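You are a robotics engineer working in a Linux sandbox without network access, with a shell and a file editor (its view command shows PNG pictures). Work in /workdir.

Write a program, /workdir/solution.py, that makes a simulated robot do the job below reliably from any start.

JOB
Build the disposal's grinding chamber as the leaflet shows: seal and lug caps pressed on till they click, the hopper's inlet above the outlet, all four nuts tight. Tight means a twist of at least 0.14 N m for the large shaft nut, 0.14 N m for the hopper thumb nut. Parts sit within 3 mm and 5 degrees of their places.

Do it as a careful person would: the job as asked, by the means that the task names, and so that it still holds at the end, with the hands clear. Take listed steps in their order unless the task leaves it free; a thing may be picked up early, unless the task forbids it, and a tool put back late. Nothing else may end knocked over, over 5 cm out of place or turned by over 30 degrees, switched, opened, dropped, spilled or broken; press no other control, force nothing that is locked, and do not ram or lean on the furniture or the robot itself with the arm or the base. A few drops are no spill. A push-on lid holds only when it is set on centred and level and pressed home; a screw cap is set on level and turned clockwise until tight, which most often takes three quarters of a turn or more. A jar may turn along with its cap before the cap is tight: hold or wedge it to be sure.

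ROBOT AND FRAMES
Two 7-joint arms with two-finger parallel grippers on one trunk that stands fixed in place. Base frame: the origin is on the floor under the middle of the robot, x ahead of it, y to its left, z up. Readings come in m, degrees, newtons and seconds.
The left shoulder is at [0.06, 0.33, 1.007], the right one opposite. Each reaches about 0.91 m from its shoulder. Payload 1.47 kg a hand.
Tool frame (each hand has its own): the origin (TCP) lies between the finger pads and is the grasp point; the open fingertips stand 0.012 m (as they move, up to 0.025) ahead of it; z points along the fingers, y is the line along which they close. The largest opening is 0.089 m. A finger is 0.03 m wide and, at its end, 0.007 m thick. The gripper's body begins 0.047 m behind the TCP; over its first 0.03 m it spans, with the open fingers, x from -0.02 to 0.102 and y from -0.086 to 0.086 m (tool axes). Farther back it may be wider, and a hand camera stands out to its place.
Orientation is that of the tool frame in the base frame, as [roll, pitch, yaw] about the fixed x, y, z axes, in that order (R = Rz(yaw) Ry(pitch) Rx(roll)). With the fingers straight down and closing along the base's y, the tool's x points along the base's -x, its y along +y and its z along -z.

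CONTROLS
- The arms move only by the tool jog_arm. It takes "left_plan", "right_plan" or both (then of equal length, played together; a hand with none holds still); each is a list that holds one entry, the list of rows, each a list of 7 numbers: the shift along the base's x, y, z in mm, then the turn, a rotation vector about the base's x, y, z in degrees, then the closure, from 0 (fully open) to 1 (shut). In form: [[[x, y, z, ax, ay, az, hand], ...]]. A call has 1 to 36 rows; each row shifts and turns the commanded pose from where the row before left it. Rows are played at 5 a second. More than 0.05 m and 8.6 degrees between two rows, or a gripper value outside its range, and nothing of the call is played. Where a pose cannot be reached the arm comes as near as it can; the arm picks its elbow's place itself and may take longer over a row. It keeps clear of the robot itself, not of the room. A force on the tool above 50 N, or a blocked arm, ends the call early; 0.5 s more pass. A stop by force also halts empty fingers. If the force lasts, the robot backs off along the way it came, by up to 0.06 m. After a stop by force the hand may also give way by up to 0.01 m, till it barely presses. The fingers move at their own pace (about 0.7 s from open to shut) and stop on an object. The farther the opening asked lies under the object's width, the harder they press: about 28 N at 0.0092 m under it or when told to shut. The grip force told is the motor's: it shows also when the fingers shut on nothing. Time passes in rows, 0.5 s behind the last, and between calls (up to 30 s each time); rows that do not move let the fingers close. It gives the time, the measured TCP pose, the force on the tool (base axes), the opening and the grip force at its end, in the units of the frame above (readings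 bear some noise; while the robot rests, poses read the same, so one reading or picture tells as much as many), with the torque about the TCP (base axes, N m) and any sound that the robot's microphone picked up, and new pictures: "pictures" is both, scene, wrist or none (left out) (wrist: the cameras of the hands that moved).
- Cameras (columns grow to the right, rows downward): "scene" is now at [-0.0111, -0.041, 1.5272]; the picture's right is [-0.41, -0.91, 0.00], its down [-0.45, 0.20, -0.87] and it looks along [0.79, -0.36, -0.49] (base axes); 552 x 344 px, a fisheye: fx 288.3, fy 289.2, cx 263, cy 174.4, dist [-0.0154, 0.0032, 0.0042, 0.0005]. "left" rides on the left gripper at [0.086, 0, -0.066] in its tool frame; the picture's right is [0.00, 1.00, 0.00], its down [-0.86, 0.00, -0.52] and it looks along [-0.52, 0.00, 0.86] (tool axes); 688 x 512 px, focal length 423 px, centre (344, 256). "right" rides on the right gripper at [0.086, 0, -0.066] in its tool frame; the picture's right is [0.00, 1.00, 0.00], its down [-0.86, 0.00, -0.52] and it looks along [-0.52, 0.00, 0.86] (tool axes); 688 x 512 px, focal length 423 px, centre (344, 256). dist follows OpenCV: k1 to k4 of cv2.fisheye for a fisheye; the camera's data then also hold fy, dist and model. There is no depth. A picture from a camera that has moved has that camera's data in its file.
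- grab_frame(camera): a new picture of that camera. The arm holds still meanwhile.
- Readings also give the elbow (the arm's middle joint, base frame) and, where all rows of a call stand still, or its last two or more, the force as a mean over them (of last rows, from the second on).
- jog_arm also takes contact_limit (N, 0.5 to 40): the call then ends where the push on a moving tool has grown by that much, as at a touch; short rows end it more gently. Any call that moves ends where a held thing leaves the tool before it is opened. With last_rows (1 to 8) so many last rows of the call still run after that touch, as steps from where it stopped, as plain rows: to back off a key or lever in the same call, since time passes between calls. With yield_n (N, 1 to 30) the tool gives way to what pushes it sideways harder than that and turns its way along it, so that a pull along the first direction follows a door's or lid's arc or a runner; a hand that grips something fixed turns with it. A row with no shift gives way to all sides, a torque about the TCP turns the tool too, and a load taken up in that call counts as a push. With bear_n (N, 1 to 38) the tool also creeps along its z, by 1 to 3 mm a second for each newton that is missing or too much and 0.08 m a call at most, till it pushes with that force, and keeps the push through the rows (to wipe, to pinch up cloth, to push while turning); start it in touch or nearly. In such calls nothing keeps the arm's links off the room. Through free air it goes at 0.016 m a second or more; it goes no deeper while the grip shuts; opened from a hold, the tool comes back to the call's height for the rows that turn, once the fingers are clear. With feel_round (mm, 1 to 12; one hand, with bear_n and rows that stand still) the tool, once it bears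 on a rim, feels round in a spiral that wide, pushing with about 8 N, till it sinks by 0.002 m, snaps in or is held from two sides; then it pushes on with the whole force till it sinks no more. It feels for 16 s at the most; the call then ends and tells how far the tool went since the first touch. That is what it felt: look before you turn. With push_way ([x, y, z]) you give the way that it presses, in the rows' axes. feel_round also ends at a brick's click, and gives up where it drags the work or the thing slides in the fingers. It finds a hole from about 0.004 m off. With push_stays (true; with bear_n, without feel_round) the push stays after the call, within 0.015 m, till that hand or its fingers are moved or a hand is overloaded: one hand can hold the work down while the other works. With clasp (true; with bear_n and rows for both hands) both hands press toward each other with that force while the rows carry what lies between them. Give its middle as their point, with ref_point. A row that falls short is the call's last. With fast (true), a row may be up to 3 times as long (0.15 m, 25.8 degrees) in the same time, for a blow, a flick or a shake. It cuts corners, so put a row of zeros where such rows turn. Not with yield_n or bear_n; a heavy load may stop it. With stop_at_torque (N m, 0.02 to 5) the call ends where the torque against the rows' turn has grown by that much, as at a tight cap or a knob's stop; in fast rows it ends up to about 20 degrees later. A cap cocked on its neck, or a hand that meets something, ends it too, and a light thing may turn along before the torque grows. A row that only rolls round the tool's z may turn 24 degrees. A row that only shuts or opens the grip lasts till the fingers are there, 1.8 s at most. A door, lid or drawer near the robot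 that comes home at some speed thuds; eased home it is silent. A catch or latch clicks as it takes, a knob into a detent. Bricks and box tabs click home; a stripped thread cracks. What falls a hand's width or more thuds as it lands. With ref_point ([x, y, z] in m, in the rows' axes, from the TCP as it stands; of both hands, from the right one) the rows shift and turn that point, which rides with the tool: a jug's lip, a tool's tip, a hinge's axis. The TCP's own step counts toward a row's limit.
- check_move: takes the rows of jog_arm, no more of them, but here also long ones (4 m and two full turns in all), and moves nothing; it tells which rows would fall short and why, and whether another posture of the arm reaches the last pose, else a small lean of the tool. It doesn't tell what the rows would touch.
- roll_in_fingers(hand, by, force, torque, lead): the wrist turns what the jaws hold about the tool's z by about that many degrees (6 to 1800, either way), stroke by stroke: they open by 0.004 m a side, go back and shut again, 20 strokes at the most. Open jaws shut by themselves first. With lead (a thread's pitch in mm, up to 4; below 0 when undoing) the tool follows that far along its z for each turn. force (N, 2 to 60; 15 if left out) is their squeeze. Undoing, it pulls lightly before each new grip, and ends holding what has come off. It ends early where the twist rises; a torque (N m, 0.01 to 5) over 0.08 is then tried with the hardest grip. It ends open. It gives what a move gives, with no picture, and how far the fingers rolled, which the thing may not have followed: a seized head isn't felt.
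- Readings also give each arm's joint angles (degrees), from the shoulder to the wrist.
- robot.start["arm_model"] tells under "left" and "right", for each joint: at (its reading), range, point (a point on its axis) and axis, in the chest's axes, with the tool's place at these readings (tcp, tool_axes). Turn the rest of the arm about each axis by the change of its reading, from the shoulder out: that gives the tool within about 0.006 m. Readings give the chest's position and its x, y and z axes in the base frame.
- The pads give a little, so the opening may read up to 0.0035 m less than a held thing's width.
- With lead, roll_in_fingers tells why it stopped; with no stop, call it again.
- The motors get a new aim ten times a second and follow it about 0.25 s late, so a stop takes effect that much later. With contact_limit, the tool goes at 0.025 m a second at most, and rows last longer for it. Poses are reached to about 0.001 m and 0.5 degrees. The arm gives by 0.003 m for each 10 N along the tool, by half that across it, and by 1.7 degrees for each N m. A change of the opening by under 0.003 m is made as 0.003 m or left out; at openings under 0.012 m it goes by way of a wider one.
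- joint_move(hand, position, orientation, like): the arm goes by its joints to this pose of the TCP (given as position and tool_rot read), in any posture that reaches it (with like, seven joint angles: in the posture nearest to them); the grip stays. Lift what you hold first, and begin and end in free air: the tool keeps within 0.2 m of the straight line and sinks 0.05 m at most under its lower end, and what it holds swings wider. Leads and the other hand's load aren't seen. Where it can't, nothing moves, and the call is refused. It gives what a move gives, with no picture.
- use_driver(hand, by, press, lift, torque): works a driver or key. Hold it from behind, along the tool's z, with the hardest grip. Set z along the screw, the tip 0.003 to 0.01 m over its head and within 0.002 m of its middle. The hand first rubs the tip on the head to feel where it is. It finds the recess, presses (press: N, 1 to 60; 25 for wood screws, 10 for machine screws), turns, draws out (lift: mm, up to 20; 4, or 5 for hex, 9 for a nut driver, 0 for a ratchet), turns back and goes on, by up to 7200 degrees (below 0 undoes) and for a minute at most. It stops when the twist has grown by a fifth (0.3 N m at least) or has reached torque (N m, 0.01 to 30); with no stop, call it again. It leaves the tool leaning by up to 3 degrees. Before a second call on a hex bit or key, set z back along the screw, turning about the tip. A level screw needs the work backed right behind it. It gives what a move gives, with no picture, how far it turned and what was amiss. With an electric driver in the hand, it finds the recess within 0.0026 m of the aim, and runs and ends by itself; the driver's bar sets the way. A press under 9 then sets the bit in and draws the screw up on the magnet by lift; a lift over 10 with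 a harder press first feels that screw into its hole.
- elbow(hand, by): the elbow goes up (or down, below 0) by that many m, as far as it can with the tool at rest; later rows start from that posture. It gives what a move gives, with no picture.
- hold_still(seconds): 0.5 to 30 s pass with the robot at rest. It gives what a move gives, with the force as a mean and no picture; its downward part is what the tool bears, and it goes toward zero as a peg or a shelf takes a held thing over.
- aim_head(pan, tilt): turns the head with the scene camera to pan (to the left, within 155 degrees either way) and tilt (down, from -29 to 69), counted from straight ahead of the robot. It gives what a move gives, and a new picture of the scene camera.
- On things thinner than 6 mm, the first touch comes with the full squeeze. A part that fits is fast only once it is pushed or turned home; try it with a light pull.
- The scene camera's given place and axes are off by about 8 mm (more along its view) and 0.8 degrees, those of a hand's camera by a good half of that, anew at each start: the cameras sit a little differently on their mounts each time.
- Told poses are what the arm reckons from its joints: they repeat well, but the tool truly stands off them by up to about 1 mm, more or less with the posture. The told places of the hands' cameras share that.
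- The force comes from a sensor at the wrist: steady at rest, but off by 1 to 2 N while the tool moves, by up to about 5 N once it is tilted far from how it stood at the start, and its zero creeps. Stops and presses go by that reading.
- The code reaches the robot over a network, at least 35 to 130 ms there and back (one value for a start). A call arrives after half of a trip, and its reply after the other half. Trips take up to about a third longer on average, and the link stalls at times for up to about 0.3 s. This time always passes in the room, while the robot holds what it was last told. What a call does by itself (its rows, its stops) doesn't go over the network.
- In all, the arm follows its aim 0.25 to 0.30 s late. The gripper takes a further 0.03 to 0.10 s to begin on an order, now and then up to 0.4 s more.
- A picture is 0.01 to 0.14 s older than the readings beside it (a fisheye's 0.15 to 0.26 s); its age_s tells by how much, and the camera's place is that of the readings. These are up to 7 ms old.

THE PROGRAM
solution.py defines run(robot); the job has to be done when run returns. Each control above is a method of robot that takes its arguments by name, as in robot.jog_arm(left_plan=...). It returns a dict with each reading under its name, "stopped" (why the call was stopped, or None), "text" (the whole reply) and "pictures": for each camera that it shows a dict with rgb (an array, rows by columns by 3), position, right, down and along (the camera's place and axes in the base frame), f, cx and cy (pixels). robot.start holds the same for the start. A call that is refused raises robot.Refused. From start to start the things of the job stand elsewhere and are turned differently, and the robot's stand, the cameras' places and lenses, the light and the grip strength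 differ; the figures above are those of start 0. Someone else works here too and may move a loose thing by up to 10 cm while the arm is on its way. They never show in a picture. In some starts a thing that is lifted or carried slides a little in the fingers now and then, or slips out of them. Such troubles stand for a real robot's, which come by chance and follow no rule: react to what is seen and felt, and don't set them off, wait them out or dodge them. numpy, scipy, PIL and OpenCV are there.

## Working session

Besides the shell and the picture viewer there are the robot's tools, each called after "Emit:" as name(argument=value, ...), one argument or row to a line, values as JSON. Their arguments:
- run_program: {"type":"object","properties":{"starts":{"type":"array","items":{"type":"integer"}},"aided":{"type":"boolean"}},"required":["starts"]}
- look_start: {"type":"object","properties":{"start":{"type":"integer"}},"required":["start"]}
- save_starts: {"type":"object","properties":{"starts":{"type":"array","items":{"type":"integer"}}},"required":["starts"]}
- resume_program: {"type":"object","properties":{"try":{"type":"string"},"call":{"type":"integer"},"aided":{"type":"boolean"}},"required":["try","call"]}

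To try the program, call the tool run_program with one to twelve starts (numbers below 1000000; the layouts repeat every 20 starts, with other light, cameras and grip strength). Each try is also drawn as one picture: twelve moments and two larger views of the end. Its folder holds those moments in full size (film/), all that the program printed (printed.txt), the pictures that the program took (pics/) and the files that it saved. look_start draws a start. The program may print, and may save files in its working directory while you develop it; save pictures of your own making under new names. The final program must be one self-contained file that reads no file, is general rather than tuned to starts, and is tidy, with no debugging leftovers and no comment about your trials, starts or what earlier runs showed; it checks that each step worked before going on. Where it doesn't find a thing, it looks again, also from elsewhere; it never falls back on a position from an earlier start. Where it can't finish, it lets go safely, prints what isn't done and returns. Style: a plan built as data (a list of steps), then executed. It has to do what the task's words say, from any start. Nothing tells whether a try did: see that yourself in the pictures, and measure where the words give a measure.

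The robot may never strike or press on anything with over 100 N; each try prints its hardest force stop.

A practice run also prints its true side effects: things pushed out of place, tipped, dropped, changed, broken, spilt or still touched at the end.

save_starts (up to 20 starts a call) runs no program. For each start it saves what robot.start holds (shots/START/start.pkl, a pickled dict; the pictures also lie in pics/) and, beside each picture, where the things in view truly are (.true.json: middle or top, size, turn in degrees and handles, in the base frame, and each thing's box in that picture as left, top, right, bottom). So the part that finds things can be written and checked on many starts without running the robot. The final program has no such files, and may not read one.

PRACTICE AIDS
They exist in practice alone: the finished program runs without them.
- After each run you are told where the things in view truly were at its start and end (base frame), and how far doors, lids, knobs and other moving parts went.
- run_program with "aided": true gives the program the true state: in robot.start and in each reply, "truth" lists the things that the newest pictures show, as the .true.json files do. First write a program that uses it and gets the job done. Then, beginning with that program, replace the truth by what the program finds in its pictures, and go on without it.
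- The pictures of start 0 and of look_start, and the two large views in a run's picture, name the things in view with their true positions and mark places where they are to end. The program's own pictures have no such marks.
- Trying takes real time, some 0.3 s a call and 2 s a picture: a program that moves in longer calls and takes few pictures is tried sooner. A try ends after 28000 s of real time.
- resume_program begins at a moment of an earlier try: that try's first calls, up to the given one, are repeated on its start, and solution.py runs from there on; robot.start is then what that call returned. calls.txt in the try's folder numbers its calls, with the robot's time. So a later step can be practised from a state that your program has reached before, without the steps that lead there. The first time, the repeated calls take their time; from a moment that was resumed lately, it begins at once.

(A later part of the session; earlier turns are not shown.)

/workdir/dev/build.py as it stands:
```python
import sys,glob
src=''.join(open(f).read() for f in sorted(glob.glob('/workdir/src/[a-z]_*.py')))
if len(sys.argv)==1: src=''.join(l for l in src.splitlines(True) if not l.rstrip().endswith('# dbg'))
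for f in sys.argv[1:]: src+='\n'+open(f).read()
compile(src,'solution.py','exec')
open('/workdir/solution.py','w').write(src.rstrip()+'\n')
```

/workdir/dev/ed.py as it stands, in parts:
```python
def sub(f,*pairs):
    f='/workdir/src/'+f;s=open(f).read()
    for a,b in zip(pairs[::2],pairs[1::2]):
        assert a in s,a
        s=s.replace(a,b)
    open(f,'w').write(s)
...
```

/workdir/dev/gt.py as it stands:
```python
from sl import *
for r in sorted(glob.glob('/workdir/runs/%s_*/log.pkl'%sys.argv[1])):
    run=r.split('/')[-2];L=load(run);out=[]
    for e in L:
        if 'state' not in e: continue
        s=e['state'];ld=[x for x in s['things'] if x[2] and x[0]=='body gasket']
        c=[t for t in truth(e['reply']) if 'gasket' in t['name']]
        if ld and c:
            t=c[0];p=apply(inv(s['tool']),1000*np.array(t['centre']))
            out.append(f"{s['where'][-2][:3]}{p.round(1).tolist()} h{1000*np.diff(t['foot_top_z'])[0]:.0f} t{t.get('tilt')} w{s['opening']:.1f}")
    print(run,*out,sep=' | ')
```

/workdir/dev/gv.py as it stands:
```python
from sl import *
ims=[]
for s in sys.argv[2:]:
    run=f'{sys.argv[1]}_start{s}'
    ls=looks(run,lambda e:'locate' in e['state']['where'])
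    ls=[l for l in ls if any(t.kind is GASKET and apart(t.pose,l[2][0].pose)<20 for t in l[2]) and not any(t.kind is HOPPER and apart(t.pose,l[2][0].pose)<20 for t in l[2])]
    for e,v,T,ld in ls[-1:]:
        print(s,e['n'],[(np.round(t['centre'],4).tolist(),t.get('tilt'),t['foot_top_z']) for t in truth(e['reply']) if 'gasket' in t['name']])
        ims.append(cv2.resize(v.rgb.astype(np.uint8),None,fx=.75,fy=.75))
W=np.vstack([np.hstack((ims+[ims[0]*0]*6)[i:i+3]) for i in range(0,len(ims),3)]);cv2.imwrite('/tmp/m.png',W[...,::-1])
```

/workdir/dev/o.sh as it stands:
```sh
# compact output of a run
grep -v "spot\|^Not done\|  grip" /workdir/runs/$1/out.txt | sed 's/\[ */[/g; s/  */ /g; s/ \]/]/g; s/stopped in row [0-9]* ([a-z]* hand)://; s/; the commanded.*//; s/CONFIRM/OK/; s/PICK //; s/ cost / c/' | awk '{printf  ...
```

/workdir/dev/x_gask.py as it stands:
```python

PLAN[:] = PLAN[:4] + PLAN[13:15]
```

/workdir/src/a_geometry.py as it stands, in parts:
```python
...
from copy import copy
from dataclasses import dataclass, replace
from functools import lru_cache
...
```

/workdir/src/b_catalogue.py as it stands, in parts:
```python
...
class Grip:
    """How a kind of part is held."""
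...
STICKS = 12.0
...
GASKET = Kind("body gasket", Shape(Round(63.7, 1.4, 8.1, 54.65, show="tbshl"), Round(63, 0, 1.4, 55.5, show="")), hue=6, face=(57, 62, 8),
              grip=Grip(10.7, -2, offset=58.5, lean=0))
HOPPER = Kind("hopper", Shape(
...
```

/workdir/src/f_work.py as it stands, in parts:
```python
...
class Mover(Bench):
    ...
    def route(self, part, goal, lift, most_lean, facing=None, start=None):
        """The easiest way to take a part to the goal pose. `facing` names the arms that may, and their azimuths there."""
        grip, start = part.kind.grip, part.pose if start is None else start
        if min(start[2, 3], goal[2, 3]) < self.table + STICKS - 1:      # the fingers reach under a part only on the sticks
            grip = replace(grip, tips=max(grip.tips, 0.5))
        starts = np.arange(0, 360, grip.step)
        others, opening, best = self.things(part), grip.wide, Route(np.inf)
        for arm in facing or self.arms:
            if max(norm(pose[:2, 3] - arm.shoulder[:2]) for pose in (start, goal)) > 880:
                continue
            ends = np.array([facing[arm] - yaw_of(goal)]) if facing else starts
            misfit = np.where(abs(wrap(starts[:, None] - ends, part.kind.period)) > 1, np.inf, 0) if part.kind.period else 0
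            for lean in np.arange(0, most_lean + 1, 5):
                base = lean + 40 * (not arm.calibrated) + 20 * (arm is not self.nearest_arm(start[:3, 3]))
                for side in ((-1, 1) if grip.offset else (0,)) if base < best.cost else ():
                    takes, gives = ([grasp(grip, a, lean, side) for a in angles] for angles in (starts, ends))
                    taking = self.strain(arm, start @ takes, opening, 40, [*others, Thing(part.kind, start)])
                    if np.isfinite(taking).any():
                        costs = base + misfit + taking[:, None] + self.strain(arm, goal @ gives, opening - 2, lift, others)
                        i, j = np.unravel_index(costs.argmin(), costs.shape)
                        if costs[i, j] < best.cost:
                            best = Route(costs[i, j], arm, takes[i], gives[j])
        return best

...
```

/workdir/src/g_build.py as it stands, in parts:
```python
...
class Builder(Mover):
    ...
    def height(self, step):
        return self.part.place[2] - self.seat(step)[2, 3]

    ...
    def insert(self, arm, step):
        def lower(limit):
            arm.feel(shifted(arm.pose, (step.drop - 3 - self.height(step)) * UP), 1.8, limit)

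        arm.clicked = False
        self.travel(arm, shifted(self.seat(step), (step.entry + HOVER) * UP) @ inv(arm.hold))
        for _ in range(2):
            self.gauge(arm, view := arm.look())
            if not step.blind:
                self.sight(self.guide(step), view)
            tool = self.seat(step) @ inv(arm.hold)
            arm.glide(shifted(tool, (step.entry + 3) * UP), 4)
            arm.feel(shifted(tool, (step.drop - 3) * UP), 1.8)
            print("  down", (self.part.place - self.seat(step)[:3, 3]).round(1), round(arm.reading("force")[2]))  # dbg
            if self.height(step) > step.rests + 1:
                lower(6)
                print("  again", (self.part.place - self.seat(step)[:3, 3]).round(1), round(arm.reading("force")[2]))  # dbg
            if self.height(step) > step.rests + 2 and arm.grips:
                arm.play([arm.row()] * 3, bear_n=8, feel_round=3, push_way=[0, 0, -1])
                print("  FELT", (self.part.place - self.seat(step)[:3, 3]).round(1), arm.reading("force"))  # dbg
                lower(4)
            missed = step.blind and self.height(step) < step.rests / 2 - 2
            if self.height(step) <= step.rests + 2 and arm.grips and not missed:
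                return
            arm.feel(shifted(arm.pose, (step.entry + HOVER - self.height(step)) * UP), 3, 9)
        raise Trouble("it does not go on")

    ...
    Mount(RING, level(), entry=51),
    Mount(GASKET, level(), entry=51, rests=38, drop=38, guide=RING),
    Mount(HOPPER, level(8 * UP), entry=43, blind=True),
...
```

Emit:
run_program(
  starts=[43,57,40,45,48,46],
  aided=true,
)

```text
start 43: the program ran to its end; ended at 287 s after 159 calls; force stops 0; side effects: none; picture: runs/032_start43/film.png
truly, at the start (base frame, m): compact disposal motor middle [0.679, -0.068, 0.825], turned -94.0 degrees; shaft spacer middle [0.573, -0.329, 0.749], turned -88.0 degrees; flywheel middle [0.794, -0.413, 0.754], turned -88.0 degrees; swivel lug middle [0.629, -0.274, 0.748], turned -88.0 degrees; swivel lug middle [0.631, -0.33, 0.748], turned -88.0 degrees; grind ring middle [0.786, -0.291, 0.762], turned -88.0 degrees; body gasket middle [0.642, 0.256, 0.756], turned -96.0 degrees; hopper middle [0.788, 0.187, 0.796], turned -96.0 degrees; shaft seal middle [0.571, -0.273, 0.748], turned -88.0 degrees; large shaft nut middle [0.575, -0.385, 0.75], turned -88.0 degrees; lug cap middle [0.633, -0.383, 0.749], turned -88.0 degrees; lug cap middle [0.635, -0.439, 0.749], turned -88.0 degrees; hopper thumb nut middle [0.577, -0.441, 0.75], turned -88.0 degrees; hopper thumb nut middle [0.689, -0.325, 0.75], turned -88.0 degrees; hopper thumb nut middle [0.691, -0.381, 0.75], turned -88.0 degrees; hopper tray middle [0.728, 0.211, 0.746], turned -96.0 degrees
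truly, at the end (base frame, m): compact disposal motor middle [0.613, -0.083, 0.825], turned -95.0 degrees; shaft spacer middle [0.573, -0.329, 0.749], turned -88.0 degrees; flywheel middle [0.794, -0.413, 0.754], turned -88.0 degrees; grind ring middle [0.612, -0.083, 0.879], turned -48.0 degrees; body gasket middle [0.612, -0.083, 0.887], turned -132.0 degrees; hopper middle [0.788, 0.187, 0.796], turned -96.0 degrees; shaft seal middle [0.571, -0.273, 0.748], turned -88.0 degrees; flywheel tray middle [0.692, -0.353, 0.745], turned -88.0 degrees; hopper tray middle [0.728, 0.211, 0.746], turned -96.0 degrees
The grinding chamber is built.

start 57: the program ran to its end; ended at 288 s after 158 calls; force stops 0; side effects: none; picture: runs/032_start57/film.png
truly, at the start (base frame, m): compact disposal motor middle [0.683, -0.034, 0.825], turned 86.0 degrees; shaft spacer middle [0.61, -0.312, 0.749], turned -87.0 degrees; flywheel middle [0.832, -0.395, 0.754], turned -87.0 degrees; swivel lug middle [0.665, -0.257, 0.748], turned -87.0 degrees; swivel lug middle [0.668, -0.313, 0.748], turned -87.0 degrees; grind ring middle [0.822, -0.273, 0.762], turned -87.0 degrees; body gasket middle [0.684, 0.271, 0.756], turned -91.0 degrees; hopper middle [0.836, 0.216, 0.796], turned -91.0 degrees; shaft seal middle [0.607, -0.256, 0.748], turned -87.0 degrees; large shaft nut middle [0.612, -0.368, 0.75], turned -87.0 degrees; lug cap middle [0.67, -0.366, 0.749], turned -87.0 degrees; lug cap middle [0.673, -0.422, 0.749], turned -87.0 degrees; hopper thumb nut middle [0.615, -0.424, 0.75], turned -87.0 degrees; hopper thumb nut middle [0.726, -0.307, 0.75], turned -87.0 degrees; hopper thumb nut middle [0.728, -0.363, 0.75], turned -87.0 degrees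; flywheel tray middle [0.729, -0.335, 0.745], turned -87.0 degrees
truly, at the end (base frame, m): compact disposal motor middle [0.607, -0.081, 0.825], turned 88.0 degrees; flywheel middle [0.832, -0.395, 0.754], turned -87.0 degrees; grind ring middle [0.609, -0.081, 0.879], turned -30.0 degrees; body gasket middle [0.609, -0.08, 0.865], turned -120.0 degrees; hopper middle [0.836, 0.216, 0.796], turned -91.0 degrees; shaft seal middle [0.607, -0.256, 0.748], turned -87.0 degrees; large shaft nut middle [0.612, -0.368, 0.75], turned -87.0 degrees; hopper tray middle [0.773, 0.235, 0.746], turned -91.0 degrees; flywheel tray middle [0.729, -0.335, 0.745], turned -87.0 degrees
The grinding chamber is built.

start 40: the program ran to its end; ended at 301 s after 165 calls; force stops 0; side effects: none; picture: runs/032_start40/film.png
truly, at the start (base frame, m): compact disposal motor middle [0.667, -0.132, 0.825], turned -97.0 degrees; shaft spacer middle [0.564, -0.398, 0.749], turned -83.0 degrees; flywheel middle [0.791, -0.464, 0.754], turned -83.0 degrees; swivel lug middle [0.615, -0.34, 0.748], turned -83.0 degrees; swivel lug middle [0.622, -0.395, 0.748], turned -83.0 degrees; grind ring middle [0.773, -0.344, 0.762], turned -83.0 degrees; body gasket middle [0.591, 0.199, 0.756], turned -90.0 degrees; hopper middle [0.744, 0.146, 0.796], turned -90.0 degrees; shaft seal middle [0.557, -0.343, 0.748], turned -83.0 degrees; large shaft nut middle [0.57, -0.454, 0.75], turned -83.0 degrees; lug cap middle [0.628, -0.447, 0.749], turned -83.0 degrees; lug cap middle [0.634, -0.503, 0.749], turned -83.0 degrees; hopper thumb nut middle [0.577, -0.51, 0.75], turned -83.0 degrees; hopper thumb nut middle [0.679, -0.385, 0.75], turned -83.0 degrees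; hopper thumb nut middle [0.685, -0.441, 0.75], turned -83.0 degrees
truly, at the end (base frame, m): compact disposal motor middle [0.631, -0.132, 0.825], turned -97.0 degrees; shaft spacer middle [0.564, -0.398, 0.749], turned -83.0 degrees; flywheel middle [0.791, -0.464, 0.754], turned -83.0 degrees; swivel lug middle [0.615, -0.34, 0.748], turned -83.0 degrees; swivel lug middle [0.622, -0.395, 0.748], turned -83.0 degrees; grind ring middle [0.628, -0.126, 0.881], turned -63.0 degrees; body gasket middle [0.629, -0.134, 0.895], turned -65.0 degrees; hopper middle [0.744, 0.146, 0.796], turned -90.0 degrees; shaft seal middle [0.557, -0.343, 0.748], turned -83.0 degrees; hopper tray middle [0.681, 0.164, 0.746], turned -90.0 degrees; flywheel tray middle [0.684, -0.413, 0.745], turned -83.0 degrees
The grinding chamber is built.

start 45: the program ran to its end; ended at 243 s after 143 calls; force stops 0; side effects: none; picture: runs/032_start45/film.png
truly, at the start (base frame, m): compact disposal motor middle [0.618, -0.117, 0.825], turned -8.0 degrees; shaft spacer middle [0.567, -0.393, 0.749], turned -85.0 degrees; flywheel middle [0.793, -0.464, 0.754], turned -85.0 degrees; swivel lug middle [0.62, -0.335, 0.748], turned -85.0 degrees; swivel lug middle [0.625, -0.391, 0.748], turned -85.0 degrees; grind ring middle [0.777, -0.343, 0.762], turned -85.0 degrees; body gasket middle [0.621, 0.194, 0.756], turned -94.0 degrees; hopper middle [0.769, 0.13, 0.796], turned -94.0 degrees; shaft seal middle [0.562, -0.337, 0.748], turned -85.0 degrees; large shaft nut middle [0.572, -0.448, 0.75], turned -85.0 degrees; lug cap middle [0.63, -0.443, 0.749], turned -85.0 degrees; lug cap middle [0.635, -0.499, 0.749], turned -85.0 degrees; hopper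 thumb nut middle [0.578, -0.504, 0.75], turned -85.0 degrees; hopper thumb nut middle [0.683, -0.382, 0.75], turned -85.0 degrees; hopper thumb nut middle [0.688, -0.437, 0.75], turned -85.0 degrees; flywheel tray middle [0.687, -0.409, 0.745], turned -85.0 degrees
truly, at the end (base frame, m): compact disposal motor middle [0.618, -0.117, 0.825], turned -8.0 degrees; flywheel middle [0.793, -0.464, 0.754], turned -85.0 degrees; grind ring middle [0.618, -0.119, 0.879], turned -62.0 degrees; body gasket middle [0.618, -0.118, 0.865], turned -86.0 degrees; hopper middle [0.769, 0.13, 0.796], turned -94.0 degrees; shaft seal middle [0.562, -0.337, 0.748], turned -85.0 degrees; hopper tray middle [0.708, 0.152, 0.746], turned -94.0 degrees; flywheel tray middle [0.687, -0.409, 0.745], turned -85.0 degrees
The grinding chamber is built.

start 48: the program ran to its end; ended at 252 s after 144 calls; force stops 0; side effects: none; picture: runs/032_start48/film.png
truly, at the start (base frame, m): compact disposal motor middle [0.454, -0.006, 0.825], turned -92.0 degrees; shaft spacer middle [0.313, -0.3, 0.749], turned -89.0 degrees; flywheel middle [0.54, -0.394, 0.754], turned 90.0 degrees; swivel lug middle [0.37, -0.246, 0.748], turned -89.0 degrees; swivel lug middle [0.371, -0.302, 0.748], turned -89.0 degrees; grind ring middle [0.526, -0.265, 0.762], turned -89.0 degrees; body gasket middle [0.359, 0.311, 0.756], turned -97.0 degrees; hopper middle [0.505, 0.241, 0.796], turned -97.0 degrees; shaft seal middle [0.312, -0.244, 0.748], turned -89.0 degrees; large shaft nut middle [0.314, -0.356, 0.75], turned -89.0 degrees; lug cap middle [0.372, -0.354, 0.749], turned -89.0 degrees; lug cap middle [0.374, -0.41, 0.749], turned -89.0 degrees; hopper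 thumb nut middle [0.316, -0.412, 0.75], turned -89.0 degrees; hopper thumb nut middle [0.429, -0.297, 0.75], turned -89.0 degrees; hopper thumb nut middle [0.43, -0.353, 0.75], turned -89.0 degrees; flywheel tray middle [0.432, -0.325, 0.745], turned -89.0 degrees
truly, at the end (base frame, m): compact disposal motor middle [0.454, -0.006, 0.825], turned -92.0 degrees; shaft spacer middle [0.313, -0.3, 0.749], turned -89.0 degrees; flywheel middle [0.54, -0.394, 0.754], turned 90.0 degrees; swivel lug middle [0.37, -0.246, 0.748], turned -89.0 degrees; swivel lug middle [0.371, -0.302, 0.748], turned -89.0 degrees; grind ring middle [0.453, -0.006, 0.879], turned -46.0 degrees; body gasket middle [0.453, -0.005, 0.889], turned -128.0 degrees; hopper middle [0.505, 0.241, 0.796], turned -97.0 degrees; shaft seal middle [0.312, -0.244, 0.748], turned -89.0 degrees; large shaft nut middle [0.314, -0.356, 0.75], turned -89.0 degrees; lug cap middle [0.372, -0.354, 0.749], turned -89.0 degrees; lug cap middle [0.374, -0.41, 0.749], turned -89.0 degrees; hopper thumb nut middle [0.316, -0.412, 0.75], turned -89.0 degrees; hopper thumb nut middle [0.429, -0.297, 0.75], turned -89.0 degrees; hopper thumb nut middle [0.43, -0.353, 0.75], turned -89.0 degrees; flywheel tray middle [0.432, -0.325, 0.745], turned -89.0 degrees
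The grinding chamber is built.

start 46: the program ran to its end; ended at 192 s after 105 calls; force stops 0; side effects: none; picture: runs/032_start46/film.png
truly, at the start (base frame, m): compact disposal motor middle [0.519, -0.472, 0.825], turned -54.0 degrees; shaft spacer middle [0.277, -0.572, 0.749], turned -134.0 degrees; flywheel middle [0.371, -0.79, 0.754], turned -134.0 degrees; swivel lug middle [0.355, -0.575, 0.748], turned -134.0 degrees; swivel lug middle [0.317, -0.615, 0.748], turned -134.0 degrees; grind ring middle [0.452, -0.699, 0.762], turned -134.0 degrees; body gasket middle [0.713, -0.236, 0.756], turned -127.0 degrees; hopper middle [0.804, -0.37, 0.796], turned -127.0 degrees; shaft seal middle [0.316, -0.532, 0.748], turned -134.0 degrees; large shaft nut middle [0.238, -0.613, 0.75], turned -134.0 degrees; lug cap middle [0.28, -0.653, 0.749], turned -134.0 degrees; lug cap middle [0.242, -0.693, 0.749], turned -134.0 degrees; hopper thumb nut middle [0.2, -0.653, 0.75], turned -134.0 degrees; hopper thumb nut middle [0.361, -0.653, 0.75], turned -134.0 degrees; hopper thumb nut middle [0.322, -0.693, 0.75], turned -134.0 degrees; flywheel tray middle [0.343, -0.674, 0.745], turned -134.0 degrees
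truly, at the end (base frame, m): compact disposal motor middle [0.519, -0.472, 0.825], turned -54.0 degrees; shaft spacer middle [0.277, -0.572, 0.749], turned -134.0 degrees; flywheel middle [0.371, -0.79, 0.754], turned -134.0 degrees; swivel lug middle [0.317, -0.615, 0.748], turned -134.0 degrees; grind ring middle [0.517, -0.473, 0.879], turned -98.0 degrees; body gasket middle [0.517, -0.473, 0.889], turned -107.0 degrees; hopper middle [0.804, -0.37, 0.796], turned -127.0 degrees; shaft seal middle [0.316, -0.532, 0.748], turned -134.0 degrees; large shaft nut middle [0.239, -0.613, 0.75], turned -134.0 degrees; lug cap middle [0.28, -0.653, 0.749], turned -134.0 degrees; lug cap middle [0.242, -0.693, 0.749], turned -134.0 degrees; hopper thumb nut middle [0.2, -0.653, 0.75], turned -134.0 degrees; hopper thumb nut middle [0.361, -0.653, 0.75], turned -134.0 degrees; hopper thumb nut middle [0.322, -0.693, 0.75], turned -134.0 degrees; hopper tray middle [0.764, -0.318, 0.746], turned -127.0 degrees; flywheel tray middle [0.343, -0.674, 0.745], turned -134.0 degrees
The grinding chamber is built.
```

```bash
cd /workdir/dev; for s in 43 57 40 45 48 46; do echo "== $s"; sh o.sh 032_start$s 900 | grep "body gasket"; done; python3 gt.py 032;  python3 gv.py 032 43 57 40 45 48 46; python3 calls.py 032_start40 152 165
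```

```text
== 43
#5@128 body gasket left c5.3 lean 0 az -15 169.5; firm [0. 0. 0.] 0.0 0.63; firm [-0.6 -0.2 -0.3] 0.2 0.75; firm [-0.6 0.3 -0.2] 0.3 0.72; track ring [-1.1 1.8 -0.] 0.0 0.53; down [0.5 -0.1 39.9] 0; again [0.4 -0. 39.9] 1; track ring [0.5 0.1 0.9] -0.0 0.64; OK [-0.6 -0.9 22.3] 0.3 7.9 0.79
== 57
#5@128 body gasket left c5.1 lean 0 az 0 171.6; firm [0. 0. 0.] 0.0 0.56; firm [-0.1 -0.2 -0.3] 0.4 0.62; firm [-0.4 -0.2 -0.5] 0.3 0.72; track ring [0.2 1.5 0.3] -0.0 0.74; down [-0.2 0.2 37.8] 1; track ring [0.1 0.2 0.1] -0.0 0.72; OK [0.1 1.3 -0.] -0.0 0.91
== 40
#5@128 body gasket left c6.5 lean 0 az 0 167.5; firm [0. 0. 0.] 0.0 0.71; firm [0. 0.2 0.4] 0.1 0.74; firm [-0. -0.1 -1.2] 1.9 0.57; track ring [-0.4 -0.1 -0.6] 0.0 0.88; down [-0.2 -0.4 40.9] 1; again [0.1 -0.5 40.9] 1; FELT [-0.3 -7.9 33.9] [-0.1 0.1 1.6]; track ring [-2. 6. 0.3] 0.0 0.54; track ring [0.8 -0.5 0.2] -0.0 0.76; OK [0.7 0.2 10.7] 0.4 10.9 0.51
== 45
#5@113 body gasket left c5.8 lean 0 az -15 162.6; firm [0. 0. 0.] 0.0 0.67; firm [-0.1 -0.3 -0.1] 0.2 0.7; firm [0.4 -0.2 -0.3] 0.1 0.73; track ring [-0.2 1.6 -0.4] -0.0 0.8; down [0.1 0.6 38.2] 1; track ring [-0.4 -0.2 -0.4] -0.0 0.76; OK [0.3 0.7 1.] 0.0 2.8 0.79
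== 48
#5@113 body gasket left c5.1 lean 0 az -15 169.1; firm [0. 0. 0.] 0.0 0.68; firm [0.4 -0.2 -0.4] 0.2 0.75; firm [-0.1 -0.2 -0.2] 0.1 0.66; track ring [-0.3 0.6 -0.5] -0.0 0.83; down [0.6 -0.1 39.1] 0; again [0.7 -0.2 39.1] 0; track ring [0.2 -0.2 -0.1] -0.0 0.88; OK [0. -0.4 21.4] 0.3 8.8 0.65
== 46
#5@75 body gasket right c5.7 lean 0 az -30 151.5; firm [0. 0. 0.] 0.0 0.61; firm [0.4 0.1 0.] 0.2 0.61; firm [0.9 -0.3 0.3] 0.1 0.62; track ring [-0.1 0.3 -0.2] -0.0 0.79; down [0.2 -0.5 39.9] 0; again [0. -0.3 39.9] 0; track ring [0.2 -0. 0.3] -0.0 0.81; OK [0.2 0.2 23.9] 0.4 8.9 0.82
032_start40 | fet[0.4, 59.4, 18.1] h8 t0 w10.8 | fet[-0.3, 59.8, 18.5] h9 t0 w10.8 | put[-0.2, 58.6, 13.2] h10 t1 w10.8
032_start43 | fet[-0.2, -57.7, 18.9] h8 t0 w10.4 | fet[-0.2, -57.7, 18.8] h9 t0 w10.4 | put[-0.1, -58.0, 18.0] h9 t0 w10.4
032_start45 | fet[-0.3, 57.9, 18.6] h8 t0 w10.8 | fet[0.2, 58.1, 18.1] h9 t0 w10.8 | put[-0.4, 58.7, 18.9] h9 t0 w10.8
032_start46 | fet[-0.5, 58.2, 16.8] h8 t0 w10.8 | fet[-0.3, 58.1, 16.9] h8 t0 w10.8 | put[-0.6, 58.8, 17.2] h9 t0 w10.8
032_start48 | fet[-0.7, -58.2, 18.0] h8 t0 w10.6 | fet[-0.1, -58.2, 17.6] h8 t0 w10.6 | put[-0.7, -58.8, 18.1] h10 t1 w10.6
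032_start57 | fet[0.2, 58.6, 19.2] h8 t0 w10.8 | fet[0.2, 58.6, 19.0] h8 t0 w10.8 | put[0.6, 57.9, 18.6] h8 t0 w10.8
43 159 [([0.612, -0.083, 0.887], 8, [0.872, 0.902])]
57 158 [([0.609, -0.08, 0.865], 0, [0.861, 0.869])]
40 165 [([0.629, -0.134, 0.895], 29, [0.856, 0.935])]
45 143 [([0.618, -0.118, 0.865], 0, [0.861, 0.869])]
48 144 [([0.453, -0.005, 0.889], 10, [0.872, 0.907])]
46 105 [([0.517, -0.473, 0.889], 9, [0.873, 0.905])]
153 274 jog_a l 2 [ 0.8 -1.  -7.4 -0.8  2.   0. ]  -> [608.  -76.4 935. ] az23 w10.8 F [-0.3 -0.1 -0.2] M0.01 
154 277 jog_a l 11 [ -0.6  -0.3 -19.    0.4  -0.1  -0.1] {'contact_limit': 4.0} -> [607.2 -77.1 922. ] az22 w10.8 F [-0.3 -0.2  0.7] M0.01 stopped in row 11 (left hand): the force on the tool changed by as much as was asked; the commanded pose now l
155 278 jog_a l 4 [ 0.   0.  -5.9  0.   0.   0. ] {'contact_limit': 6} -> [607.5 -77.2 922. ] az22 w10.8 F [-0.4  0.   0.6] M0.01 stopped in row 4 (left hand): the force on the tool changed by as much as was asked; the commanded pose now li
156 290 jog_a l 3 [0. 0. 0. 0. 0. 0.] {'bear_n': 8, 'feel_round': 3} -> [606.1 -84.6 914.1] az23 w10.8 F [-0.1  0.1  1.6] M0.01 stopped in row 3 (left hand): it sank and bears again, or is held from two sides; the commanded pose is now th
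157 291 jog_a l 1 [0.  0.  1.1 0.  0.  0. ] {'contact_limit': 4} -> [605.9 -84.5 914.5] az23 w10.8 F [-0.2  0.  -0.3] M0.00 
158 292 jog_a l 1 [0. 0. 0. 0. 0. 0.]  -> [606.1 -84.4 915. ] az23 w18.3 F [-0.1 -0.3  0.2] M0.01 
159 294 jog_a l 6 [ 0.  0. 30.  0.  0.  0.]  -> [606.5 -83.9 945.3] az23 w18.3 F [-0.1 -0.4  0. ] M0.00 
162 298 jog_a l 2 [ 0.   0.  35.9  0.   0.   0. ]  -> [606.7 -84.3 981.5] az23 w18.3 F [-0.2 -0.2  0.3] M0.01 
163 300 joint l    -> [589.6 -94.9 994.3] az-39 w18.3 F [-0.2 -0.4 -0.1] M0.03 
```

View /tmp/m.png

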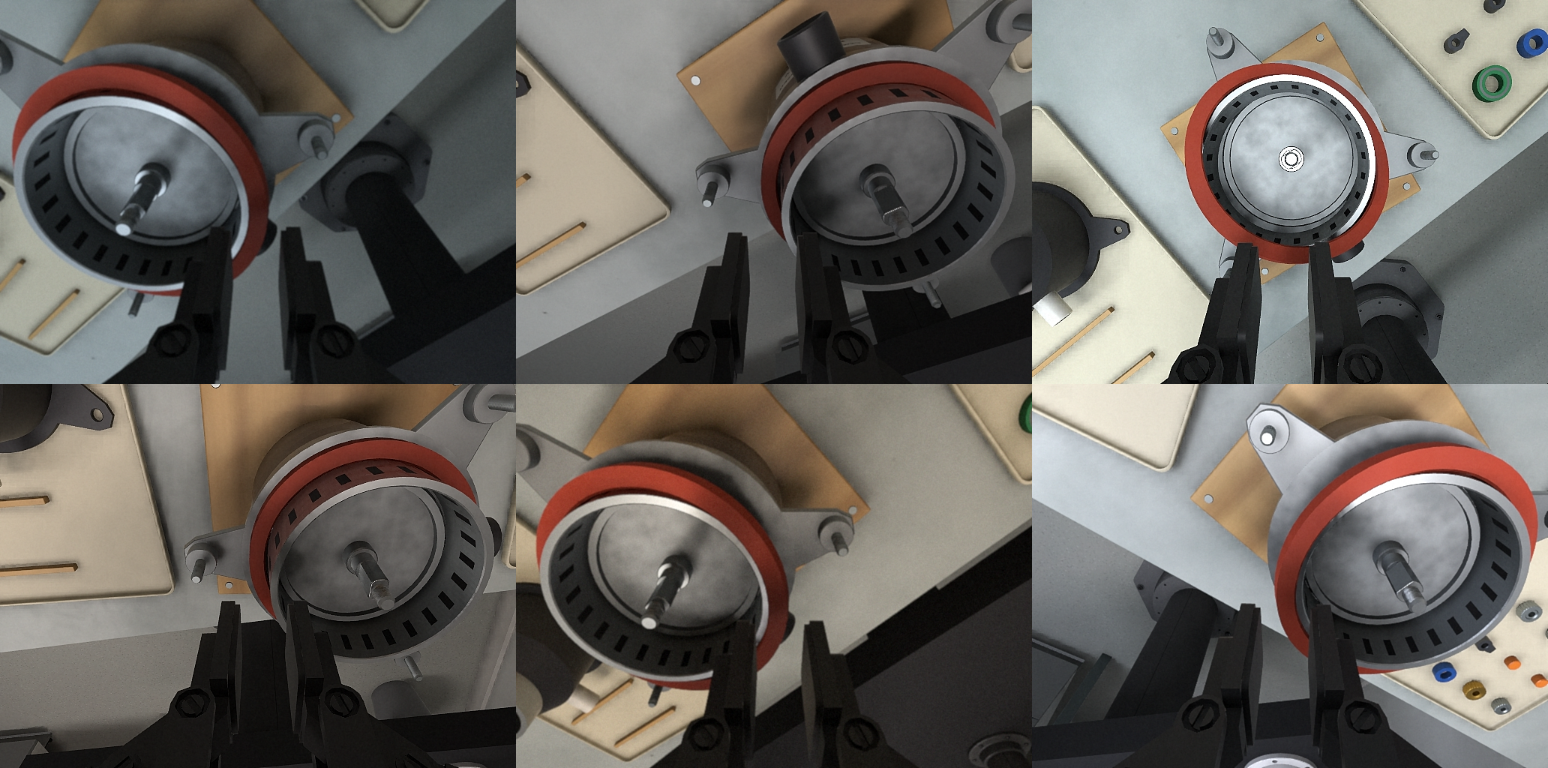

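```bash
cd /workdir/dev; cat > e1.py <<'E'
from ed import *
sub('b_catalogue.py',"Grip(10.7, -2,","Grip(10.7, 1.5,")
sub('g_build.py',"rests=38, drop=38","rests=37, drop=34",
"if self.height(step) > step.rests + 2 and arm.grips:","if self.height(step) > step.rests + 2 and arm.grips and not step.drop:")
sub('f_work.py',"""        if min(start[2, 3], goal[2, 3]) < self.table + STICKS - 1:      # the fingers reach under a part only on the sticks
            grip = replace(grip, tips=max(grip.tips, 0.5))
""","")
sub('a_geometry.py', "from dataclasses import dataclass, replace", "from dataclasses import dataclass")
E
python3 e1.py; python3 build.py; python3 mock.py 0 6 2>&1 | cut -c1-500; python3 build.py x_gask.py x_log.py
```

```text
== 0 DRAW [-40.  -1.   0.] 8.0; seal:r0/0 spacer:r0/0 flywheel:r10/12 nut:r0/1 ~114 lug:r0/3    CLOSE GLIDE right 3 [ 629.29 -101.6   967.54] [ 629.29 -101.6   933.48]; lug:r0/3 cap:r0/1 cap:r0/1 ring:r0/2 gasket:l0/8    UNREACHABLE left [ 623.11 -131.4  1046.58] [41. 53.  0. 30. -5. 84. 19.];    UNREACHABLE left [ 623.11 -131.4  1046.58] [41. 53.  0. 30. -5. 84. 19.]; hopper:l15/21 nut:r0/7 ~72 nut:r0/11 ~72 nut:r0/4 ~68 RETURN [40.   0.6  0. ] -97.0;    lean right 57 2 17.0; 12 s elbow -339

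== 6 seal:r0/0 spacer:r0/0 flywheel:r0/0 nut:r0/1 ~114 lug:r0/2    CLOSE GLIDE right 3 [ 499.57 -447.8   967.54] [ 499.57 -447.8   933.48]; lug:r0/2 cap:r0/0 cap:r0/0 ring:r0/1 gasket:r0/7 hopper:r10/21 nut:r0/7 ~72 nut:r0/8 ~24 nut:r0/4 ~72 11 s elbow -445
```

Emit:
run_program(
  starts=[43,57,40,45,59,46,48,58],
  aided=true,
)

```text
start 43: the program ran to its end; ended at 293 s after 158 calls; force stops 0; side effects: none; picture: runs/033_start43/film.png
truly, at the start (base frame, m): compact disposal motor middle [0.679, -0.068, 0.825], turned -94.0 degrees; shaft spacer middle [0.573, -0.329, 0.749], turned -88.0 degrees; flywheel middle [0.794, -0.413, 0.754], turned -88.0 degrees; swivel lug middle [0.629, -0.274, 0.748], turned -88.0 degrees; swivel lug middle [0.631, -0.33, 0.748], turned -88.0 degrees; grind ring middle [0.786, -0.291, 0.762], turned -88.0 degrees; body gasket middle [0.642, 0.256, 0.756], turned -96.0 degrees; hopper middle [0.788, 0.187, 0.796], turned -96.0 degrees; shaft seal middle [0.571, -0.273, 0.748], turned -88.0 degrees; large shaft nut middle [0.575, -0.385, 0.75], turned -88.0 degrees; lug cap middle [0.633, -0.383, 0.749], turned -88.0 degrees; lug cap middle [0.635, -0.439, 0.749], turned -88.0 degrees; hopper thumb nut middle [0.577, -0.441, 0.75], turned -88.0 degrees; hopper thumb nut middle [0.689, -0.325, 0.75], turned -88.0 degrees; hopper thumb nut middle [0.691, -0.381, 0.75], turned -88.0 degrees; hopper tray middle [0.728, 0.211, 0.746], turned -96.0 degrees
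truly, at the end (base frame, m): compact disposal motor middle [0.614, -0.082, 0.825], turned -95.0 degrees; shaft spacer middle [0.573, -0.329, 0.749], turned -88.0 degrees; flywheel middle [0.794, -0.413, 0.754], turned -88.0 degrees; grind ring middle [0.612, -0.082, 0.879], turned -50.0 degrees; body gasket middle [0.612, -0.082, 0.887], turned -130.0 degrees; hopper middle [0.788, 0.187, 0.796], turned -96.0 degrees; shaft seal middle [0.571, -0.273, 0.748], turned -88.0 degrees; flywheel tray middle [0.692, -0.353, 0.745], turned -88.0 degrees; hopper tray middle [0.728, 0.211, 0.746], turned -96.0 degrees
The grinding chamber is built.

start 57: the program ran to its end; ended at 470 s after 258 calls; force stops 0; side effects: none; picture: runs/033_start57/film.png
truly, at the start (base frame, m): compact disposal motor middle [0.683, -0.034, 0.825], turned 86.0 degrees; shaft spacer middle [0.61, -0.312, 0.749], turned -87.0 degrees; flywheel middle [0.832, -0.395, 0.754], turned -87.0 degrees; swivel lug middle [0.665, -0.257, 0.748], turned -87.0 degrees; swivel lug middle [0.668, -0.313, 0.748], turned -87.0 degrees; grind ring middle [0.822, -0.273, 0.762], turned -87.0 degrees; body gasket middle [0.684, 0.271, 0.756], turned -91.0 degrees; hopper middle [0.836, 0.216, 0.796], turned -91.0 degrees; shaft seal middle [0.607, -0.256, 0.748], turned -87.0 degrees; large shaft nut middle [0.612, -0.368, 0.75], turned -87.0 degrees; lug cap middle [0.67, -0.366, 0.749], turned -87.0 degrees; lug cap middle [0.673, -0.422, 0.749], turned -87.0 degrees; hopper thumb nut middle [0.615, -0.424, 0.75], turned -87.0 degrees; hopper thumb nut middle [0.726, -0.307, 0.75], turned -87.0 degrees; hopper thumb nut middle [0.728, -0.363, 0.75], turned -87.0 degrees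; flywheel tray middle [0.729, -0.335, 0.745], turned -87.0 degrees
truly, at the end (base frame, m): compact disposal motor middle [0.598, -0.058, 0.825], turned 84.0 degrees; shaft spacer middle [0.61, -0.312, 0.749], turned -87.0 degrees; flywheel middle [0.832, -0.395, 0.754], turned -87.0 degrees; swivel lug middle [0.665, -0.257, 0.748], turned -87.0 degrees; grind ring middle [0.6, -0.058, 0.879], turned -36.0 degrees; body gasket middle [0.598, -0.059, 0.89], turned -126.0 degrees; hopper middle [0.836, 0.216, 0.796], turned -91.0 degrees; shaft seal middle [0.607, -0.256, 0.748], turned -87.0 degrees; large shaft nut middle [0.612, -0.368, 0.75], turned -87.0 degrees; hopper tray middle [0.773, 0.235, 0.746], turned -91.0 degrees; flywheel tray middle [0.729, -0.335, 0.745], turned -87.0 degrees
While fitting a body gasket: it does not go on.
While fitting a body gasket: it does not go on.
The grinding chamber is built.

start 40: the program ran to its end; ended at 293 s after 158 calls; force stops 0; side effects: none; picture: runs/033_start40/film.png
truly, at the start (base frame, m): compact disposal motor middle [0.667, -0.132, 0.825], turned -97.0 degrees; shaft spacer middle [0.564, -0.398, 0.749], turned -83.0 degrees; flywheel middle [0.791, -0.464, 0.754], turned -83.0 degrees; swivel lug middle [0.615, -0.34, 0.748], turned -83.0 degrees; swivel lug middle [0.622, -0.395, 0.748], turned -83.0 degrees; grind ring middle [0.773, -0.344, 0.762], turned -83.0 degrees; body gasket middle [0.591, 0.199, 0.756], turned -90.0 degrees; hopper middle [0.744, 0.146, 0.796], turned -90.0 degrees; shaft seal middle [0.557, -0.343, 0.748], turned -83.0 degrees; large shaft nut middle [0.57, -0.454, 0.75], turned -83.0 degrees; lug cap middle [0.628, -0.447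, 0.749], turned -83.0 degrees; lug cap middle [0.634, -0.503, 0.749], turned -83.0 degrees; hopper thumb nut middle [0.577, -0.51, 0.75], turned -83.0 degrees; hopper thumb nut middle [0.679, -0.385, 0.75], turned -83.0 degrees; hopper thumb nut middle [0.685, -0.441, 0.75], turned -83.0 degrees
truly, at the end (base frame, m): compact disposal motor middle [0.631, -0.133, 0.825], turned -98.0 degrees; flywheel middle [0.791, -0.464, 0.754], turned -83.0 degrees; grind ring middle [0.629, -0.133, 0.879], turned -62.0 degrees; body gasket middle [0.628, -0.133, 0.865], turned -171.0 degrees; hopper middle [0.744, 0.146, 0.796], turned -90.0 degrees; shaft seal middle [0.557, -0.343, 0.748], turned -83.0 degrees; hopper tray middle [0.681, 0.164, 0.746], turned -90.0 degrees; flywheel tray middle [0.684, -0.413, 0.745], turned -83.0 degrees
The grinding chamber is built.

start 45: the program ran to its end; ended at 253 s after 143 calls; force stops 0; side effects: none; picture: runs/033_start45/film.png
truly, at the start (base frame, m): compact disposal motor middle [0.618, -0.117, 0.825], turned -8.0 degrees; shaft spacer middle [0.567, -0.393, 0.749], turned -85.0 degrees; flywheel middle [0.793, -0.464, 0.754], turned -85.0 degrees; swivel lug middle [0.62, -0.335, 0.748], turned -85.0 degrees; swivel lug middle [0.625, -0.391, 0.748], turned -85.0 degrees; grind ring middle [0.777, -0.343, 0.762], turned -85.0 degrees; body gasket middle [0.621, 0.194, 0.756], turned -94.0 degrees; hopper middle [0.769, 0.13, 0.796], turned -94.0 degrees; shaft seal middle [0.562, -0.337, 0.748], turned -85.0 degrees; large shaft nut middle [0.572, -0.448, 0.75], turned -85.0 degrees; lug cap middle [0.63, -0.443, 0.749], turned -85.0 degrees; lug cap middle [0.635, -0.499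, 0.749], turned -85.0 degrees; hopper thumb nut middle [0.578, -0.504, 0.75], turned -85.0 degrees; hopper thumb nut middle [0.683, -0.382, 0.75], turned -85.0 degrees; hopper thumb nut middle [0.688, -0.437, 0.75], turned -85.0 degrees; flywheel tray middle [0.687, -0.409, 0.745], turned -85.0 degrees
truly, at the end (base frame, m): compact disposal motor middle [0.618, -0.117, 0.825], turned -8.0 degrees; flywheel middle [0.793, -0.464, 0.754], turned -85.0 degrees; grind ring middle [0.618, -0.118, 0.879], turned -65.0 degrees; body gasket middle [0.618, -0.118, 0.865], turned -74.0 degrees; hopper middle [0.769, 0.13, 0.796], turned -94.0 degrees; shaft seal middle [0.562, -0.337, 0.748], turned -85.0 degrees; hopper tray middle [0.708, 0.152, 0.746], turned -94.0 degrees; flywheel tray middle [0.687, -0.409, 0.745], turned -85.0 degrees
The grinding chamber is built.

start 59: the program ran to its end; ended at 288 s after 162 calls; force stops 0; side effects: none; picture: runs/033_start59/film.png
truly, at the start (base frame, m): compact disposal motor middle [0.633, -0.129, 0.825], turned -77.0 degrees; shaft spacer middle [0.502, -0.388, 0.749], turned -92.0 degrees; flywheel middle [0.716, -0.488, 0.754], turned -92.0 degrees; swivel lug middle [0.562, -0.338, 0.748], turned -92.0 degrees; swivel lug middle [0.56, -0.394, 0.748], turned -92.0 degrees; grind ring middle [0.717, -0.366, 0.762], turned -92.0 degrees; body gasket middle [0.559, 0.187, 0.756], turned -83.0 degrees; hopper middle [0.717, 0.154, 0.796], turned -83.0 degrees; shaft seal middle [0.504, -0.332, 0.748], turned -92.0 degrees; large shaft nut middle [0.5, -0.444, 0.75], turned -92.0 degrees; lug cap middle [0.558, -0.446, 0.749], turned -92.0 degrees; lug cap middle [0.555, -0.502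, 0.749], turned -92.0 degrees; hopper thumb nut middle [0.497, -0.5, 0.75], turned -92.0 degrees; hopper thumb nut middle [0.618, -0.392, 0.75], turned -92.0 degrees; hopper thumb nut middle [0.616, -0.448, 0.75], turned -92.0 degrees; flywheel tray middle [0.619, -0.42, 0.745], turned -92.0 degrees
truly, at the end (base frame, m): compact disposal motor middle [0.62, -0.133, 0.825], turned -77.0 degrees; shaft spacer middle [0.502, -0.388, 0.749], turned -92.0 degrees; flywheel middle [0.716, -0.488, 0.754], turned -92.0 degrees; swivel lug middle [0.562, -0.338, 0.748], turned -92.0 degrees; swivel lug middle [0.56, -0.394, 0.748], turned -92.0 degrees; grind ring middle [0.62, -0.133, 0.879], turned -65.0 degrees; body gasket middle [0.618, -0.134, 0.892], turned -55.0 degrees; hopper middle [0.717, 0.154, 0.796], turned -83.0 degrees; shaft seal middle [0.504, -0.332, 0.748], turned -92.0 degrees; hopper thumb nut middle [0.618, -0.392, 0.75], turned -92.0 degrees; hopper tray middle [0.653, 0.164, 0.746], turned -83.0 degrees; flywheel tray middle [0.619, -0.42, 0.745], turned -92.0 degrees
The grinding chamber is built.

start 46: the program ran to its end; ended at 201 s after 104 calls; force stops 0; side effects: none; picture: runs/033_start46/film.png
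truly, at the start (base frame, m): compact disposal motor middle [0.519, -0.472, 0.825], turned -54.0 degrees; shaft spacer middle [0.277, -0.572, 0.749], turned -134.0 degrees; flywheel middle [0.371, -0.79, 0.754], turned -134.0 degrees; swivel lug middle [0.355, -0.575, 0.748], turned -134.0 degrees; swivel lug middle [0.317, -0.615, 0.748], turned -134.0 degrees; grind ring middle [0.452, -0.699, 0.762], turned -134.0 degrees; body gasket middle [0.713, -0.236, 0.756], turned -127.0 degrees; hopper middle [0.804, -0.37, 0.796], turned -127.0 degrees; shaft seal middle [0.316, -0.532, 0.748], turned -134.0 degrees; large shaft nut middle [0.238, -0.613, 0.75], turned -134.0 degrees; lug cap middle [0.28, -0.653, 0.749], turned -134.0 degrees; lug cap middle [0.242, -0.693, 0.749], turned -134.0 degrees; hopper thumb nut middle [0.2, -0.653, 0.75], turned -134.0 degrees; hopper thumb nut middle [0.361, -0.653, 0.75], turned -134.0 degrees; hopper thumb nut middle [0.322, -0.693, 0.75], turned -134.0 degrees; flywheel tray middle [0.343, -0.674, 0.745], turned -134.0 degrees
truly, at the end (base frame, m): compact disposal motor middle [0.519, -0.472, 0.825], turned -54.0 degrees; shaft spacer middle [0.277, -0.572, 0.749], turned -134.0 degrees; flywheel middle [0.371, -0.79, 0.754], turned -134.0 degrees; swivel lug middle [0.317, -0.615, 0.748], turned -134.0 degrees; grind ring middle [0.518, -0.473, 0.879], turned -99.0 degrees; body gasket middle [0.518, -0.472, 0.865], turned -135.0 degrees; hopper middle [0.804, -0.37, 0.796], turned -127.0 degrees; shaft seal middle [0.316, -0.532, 0.748], turned -134.0 degrees; large shaft nut middle [0.238, -0.613, 0.75], turned -134.0 degrees; lug cap middle [0.28, -0.653, 0.749], turned -134.0 degrees; lug cap middle [0.242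, -0.693, 0.749], turned -134.0 degrees; hopper thumb nut middle [0.2, -0.653, 0.75], turned -134.0 degrees; hopper thumb nut middle [0.361, -0.653, 0.75], turned -134.0 degrees; hopper thumb nut middle [0.322, -0.693, 0.75], turned -134.0 degrees; hopper tray middle [0.764, -0.318, 0.746], turned -127.0 degrees; flywheel tray middle [0.343, -0.674, 0.745], turned -134.0 degrees
The grinding chamber is built.

start 48: the program ran to its end; ended at 257 s after 143 calls; force stops 0; side effects: none; picture: runs/033_start48/film.png
truly, at the start (base frame, m): compact disposal motor middle [0.454, -0.006, 0.825], turned -92.0 degrees; shaft spacer middle [0.313, -0.3, 0.749], turned -89.0 degrees; flywheel middle [0.54, -0.394, 0.754], turned 90.0 degrees; swivel lug middle [0.37, -0.246, 0.748], turned -89.0 degrees; swivel lug middle [0.371, -0.302, 0.748], turned -89.0 degrees; grind ring middle [0.526, -0.265, 0.762], turned -89.0 degrees; body gasket middle [0.359, 0.311, 0.756], turned -97.0 degrees; hopper middle [0.505, 0.241, 0.796], turned -97.0 degrees; shaft seal middle [0.312, -0.244, 0.748], turned -89.0 degrees; large shaft nut middle [0.314, -0.356, 0.75], turned -89.0 degrees; lug cap middle [0.372, -0.354, 0.749], turned -89.0 degrees; lug cap middle [0.374, -0.41, 0.749], turned -89.0 degrees; hopper thumb nut middle [0.316, -0.412, 0.75], turned -89.0 degrees; hopper thumb nut middle [0.429, -0.297, 0.75], turned -89.0 degrees; hopper thumb nut middle [0.43, -0.353, 0.75], turned -89.0 degrees; flywheel tray middle [0.432, -0.325, 0.745], turned -89.0 degrees
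truly, at the end (base frame, m): compact disposal motor middle [0.454, -0.006, 0.825], turned -92.0 degrees; shaft spacer middle [0.313, -0.3, 0.749], turned -89.0 degrees; flywheel middle [0.54, -0.394, 0.754], turned 90.0 degrees; swivel lug middle [0.37, -0.246, 0.748], turned -89.0 degrees; swivel lug middle [0.371, -0.302, 0.748], turned -89.0 degrees; grind ring middle [0.453, -0.005, 0.879], turned -46.0 degrees; body gasket middle [0.453, -0.006, 0.865], turned -129.0 degrees; hopper middle [0.505, 0.241, 0.796], turned -97.0 degrees; shaft seal middle [0.312, -0.244, 0.748], turned -89.0 degrees; large shaft nut middle [0.314, -0.356, 0.75], turned -89.0 degrees; lug cap middle [0.372, -0.354, 0.749], turned -89.0 degrees; lug cap middle [0.374, -0.41, 0.749], turned -89.0 degrees; hopper thumb nut middle [0.316, -0.412, 0.75], turned -89.0 degrees; hopper thumb nut middle [0.429, -0.297, 0.75], turned -89.0 degrees; hopper thumb nut middle [0.43, -0.353, 0.75], turned -89.0 degrees; flywheel tray middle [0.432, -0.325, 0.745], turned -89.0 degrees
The grinding chamber is built.

start 58: the program ran to its end; ended at 303 s after 158 calls; force stops 0; side effects: none; picture: runs/033_start58/film.png
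truly, at the start (base frame, m): compact disposal motor middle [0.661, -0.132, 0.825], turned -90.0 degrees; shaft spacer middle [0.563, -0.371, 0.749], turned -89.0 degrees; flywheel middle [0.782, -0.46, 0.754], turned -89.0 degrees; swivel lug middle [0.62, -0.318, 0.748], turned -89.0 degrees; swivel lug middle [0.621, -0.374, 0.748], turned -89.0 degrees; grind ring middle [0.776, -0.338, 0.762], turned -89.0 degrees; body gasket middle [0.602, 0.174, 0.756], turned -85.0 degrees; hopper middle [0.759, 0.134, 0.796], turned -85.0 degrees; shaft seal middle [0.562, -0.315, 0.748], turned -89.0 degrees; large shaft nut middle [0.564, -0.427, 0.75], turned -89.0 degrees; lug cap middle [0.622, -0.426, 0.749], turned -89.0 degrees; lug cap middle [0.623, -0.482, 0.749], turned -89.0 degrees; hopper thumb nut middle [0.565, -0.483, 0.75], turned -89.0 degrees; hopper thumb nut middle [0.679, -0.369, 0.75], turned -89.0 degrees; hopper thumb nut middle [0.68, -0.425, 0.75], turned -89.0 degrees; hopper tray middle [0.695, 0.147, 0.746], turned -85.0 degrees
truly, at the end (base frame, m): compact disposal motor middle [0.625, -0.13, 0.825], turned -89.0 degrees; flywheel middle [0.782, -0.46, 0.754], turned -89.0 degrees; grind ring middle [0.624, -0.13, 0.879], turned -74.0 degrees; body gasket middle [0.623, -0.13, 0.865], turned -162.0 degrees; hopper middle [0.759, 0.134, 0.796], turned -85.0 degrees; shaft seal middle [0.562, -0.315, 0.748], turned -89.0 degrees; large shaft nut middle [0.564, -0.427, 0.75], turned -89.0 degrees; flywheel tray middle [0.681, -0.397, 0.745], turned -89.0 degrees; hopper tray middle [0.695, 0.147, 0.746], turned -85.0 degrees
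The grinding chamber is built.
```

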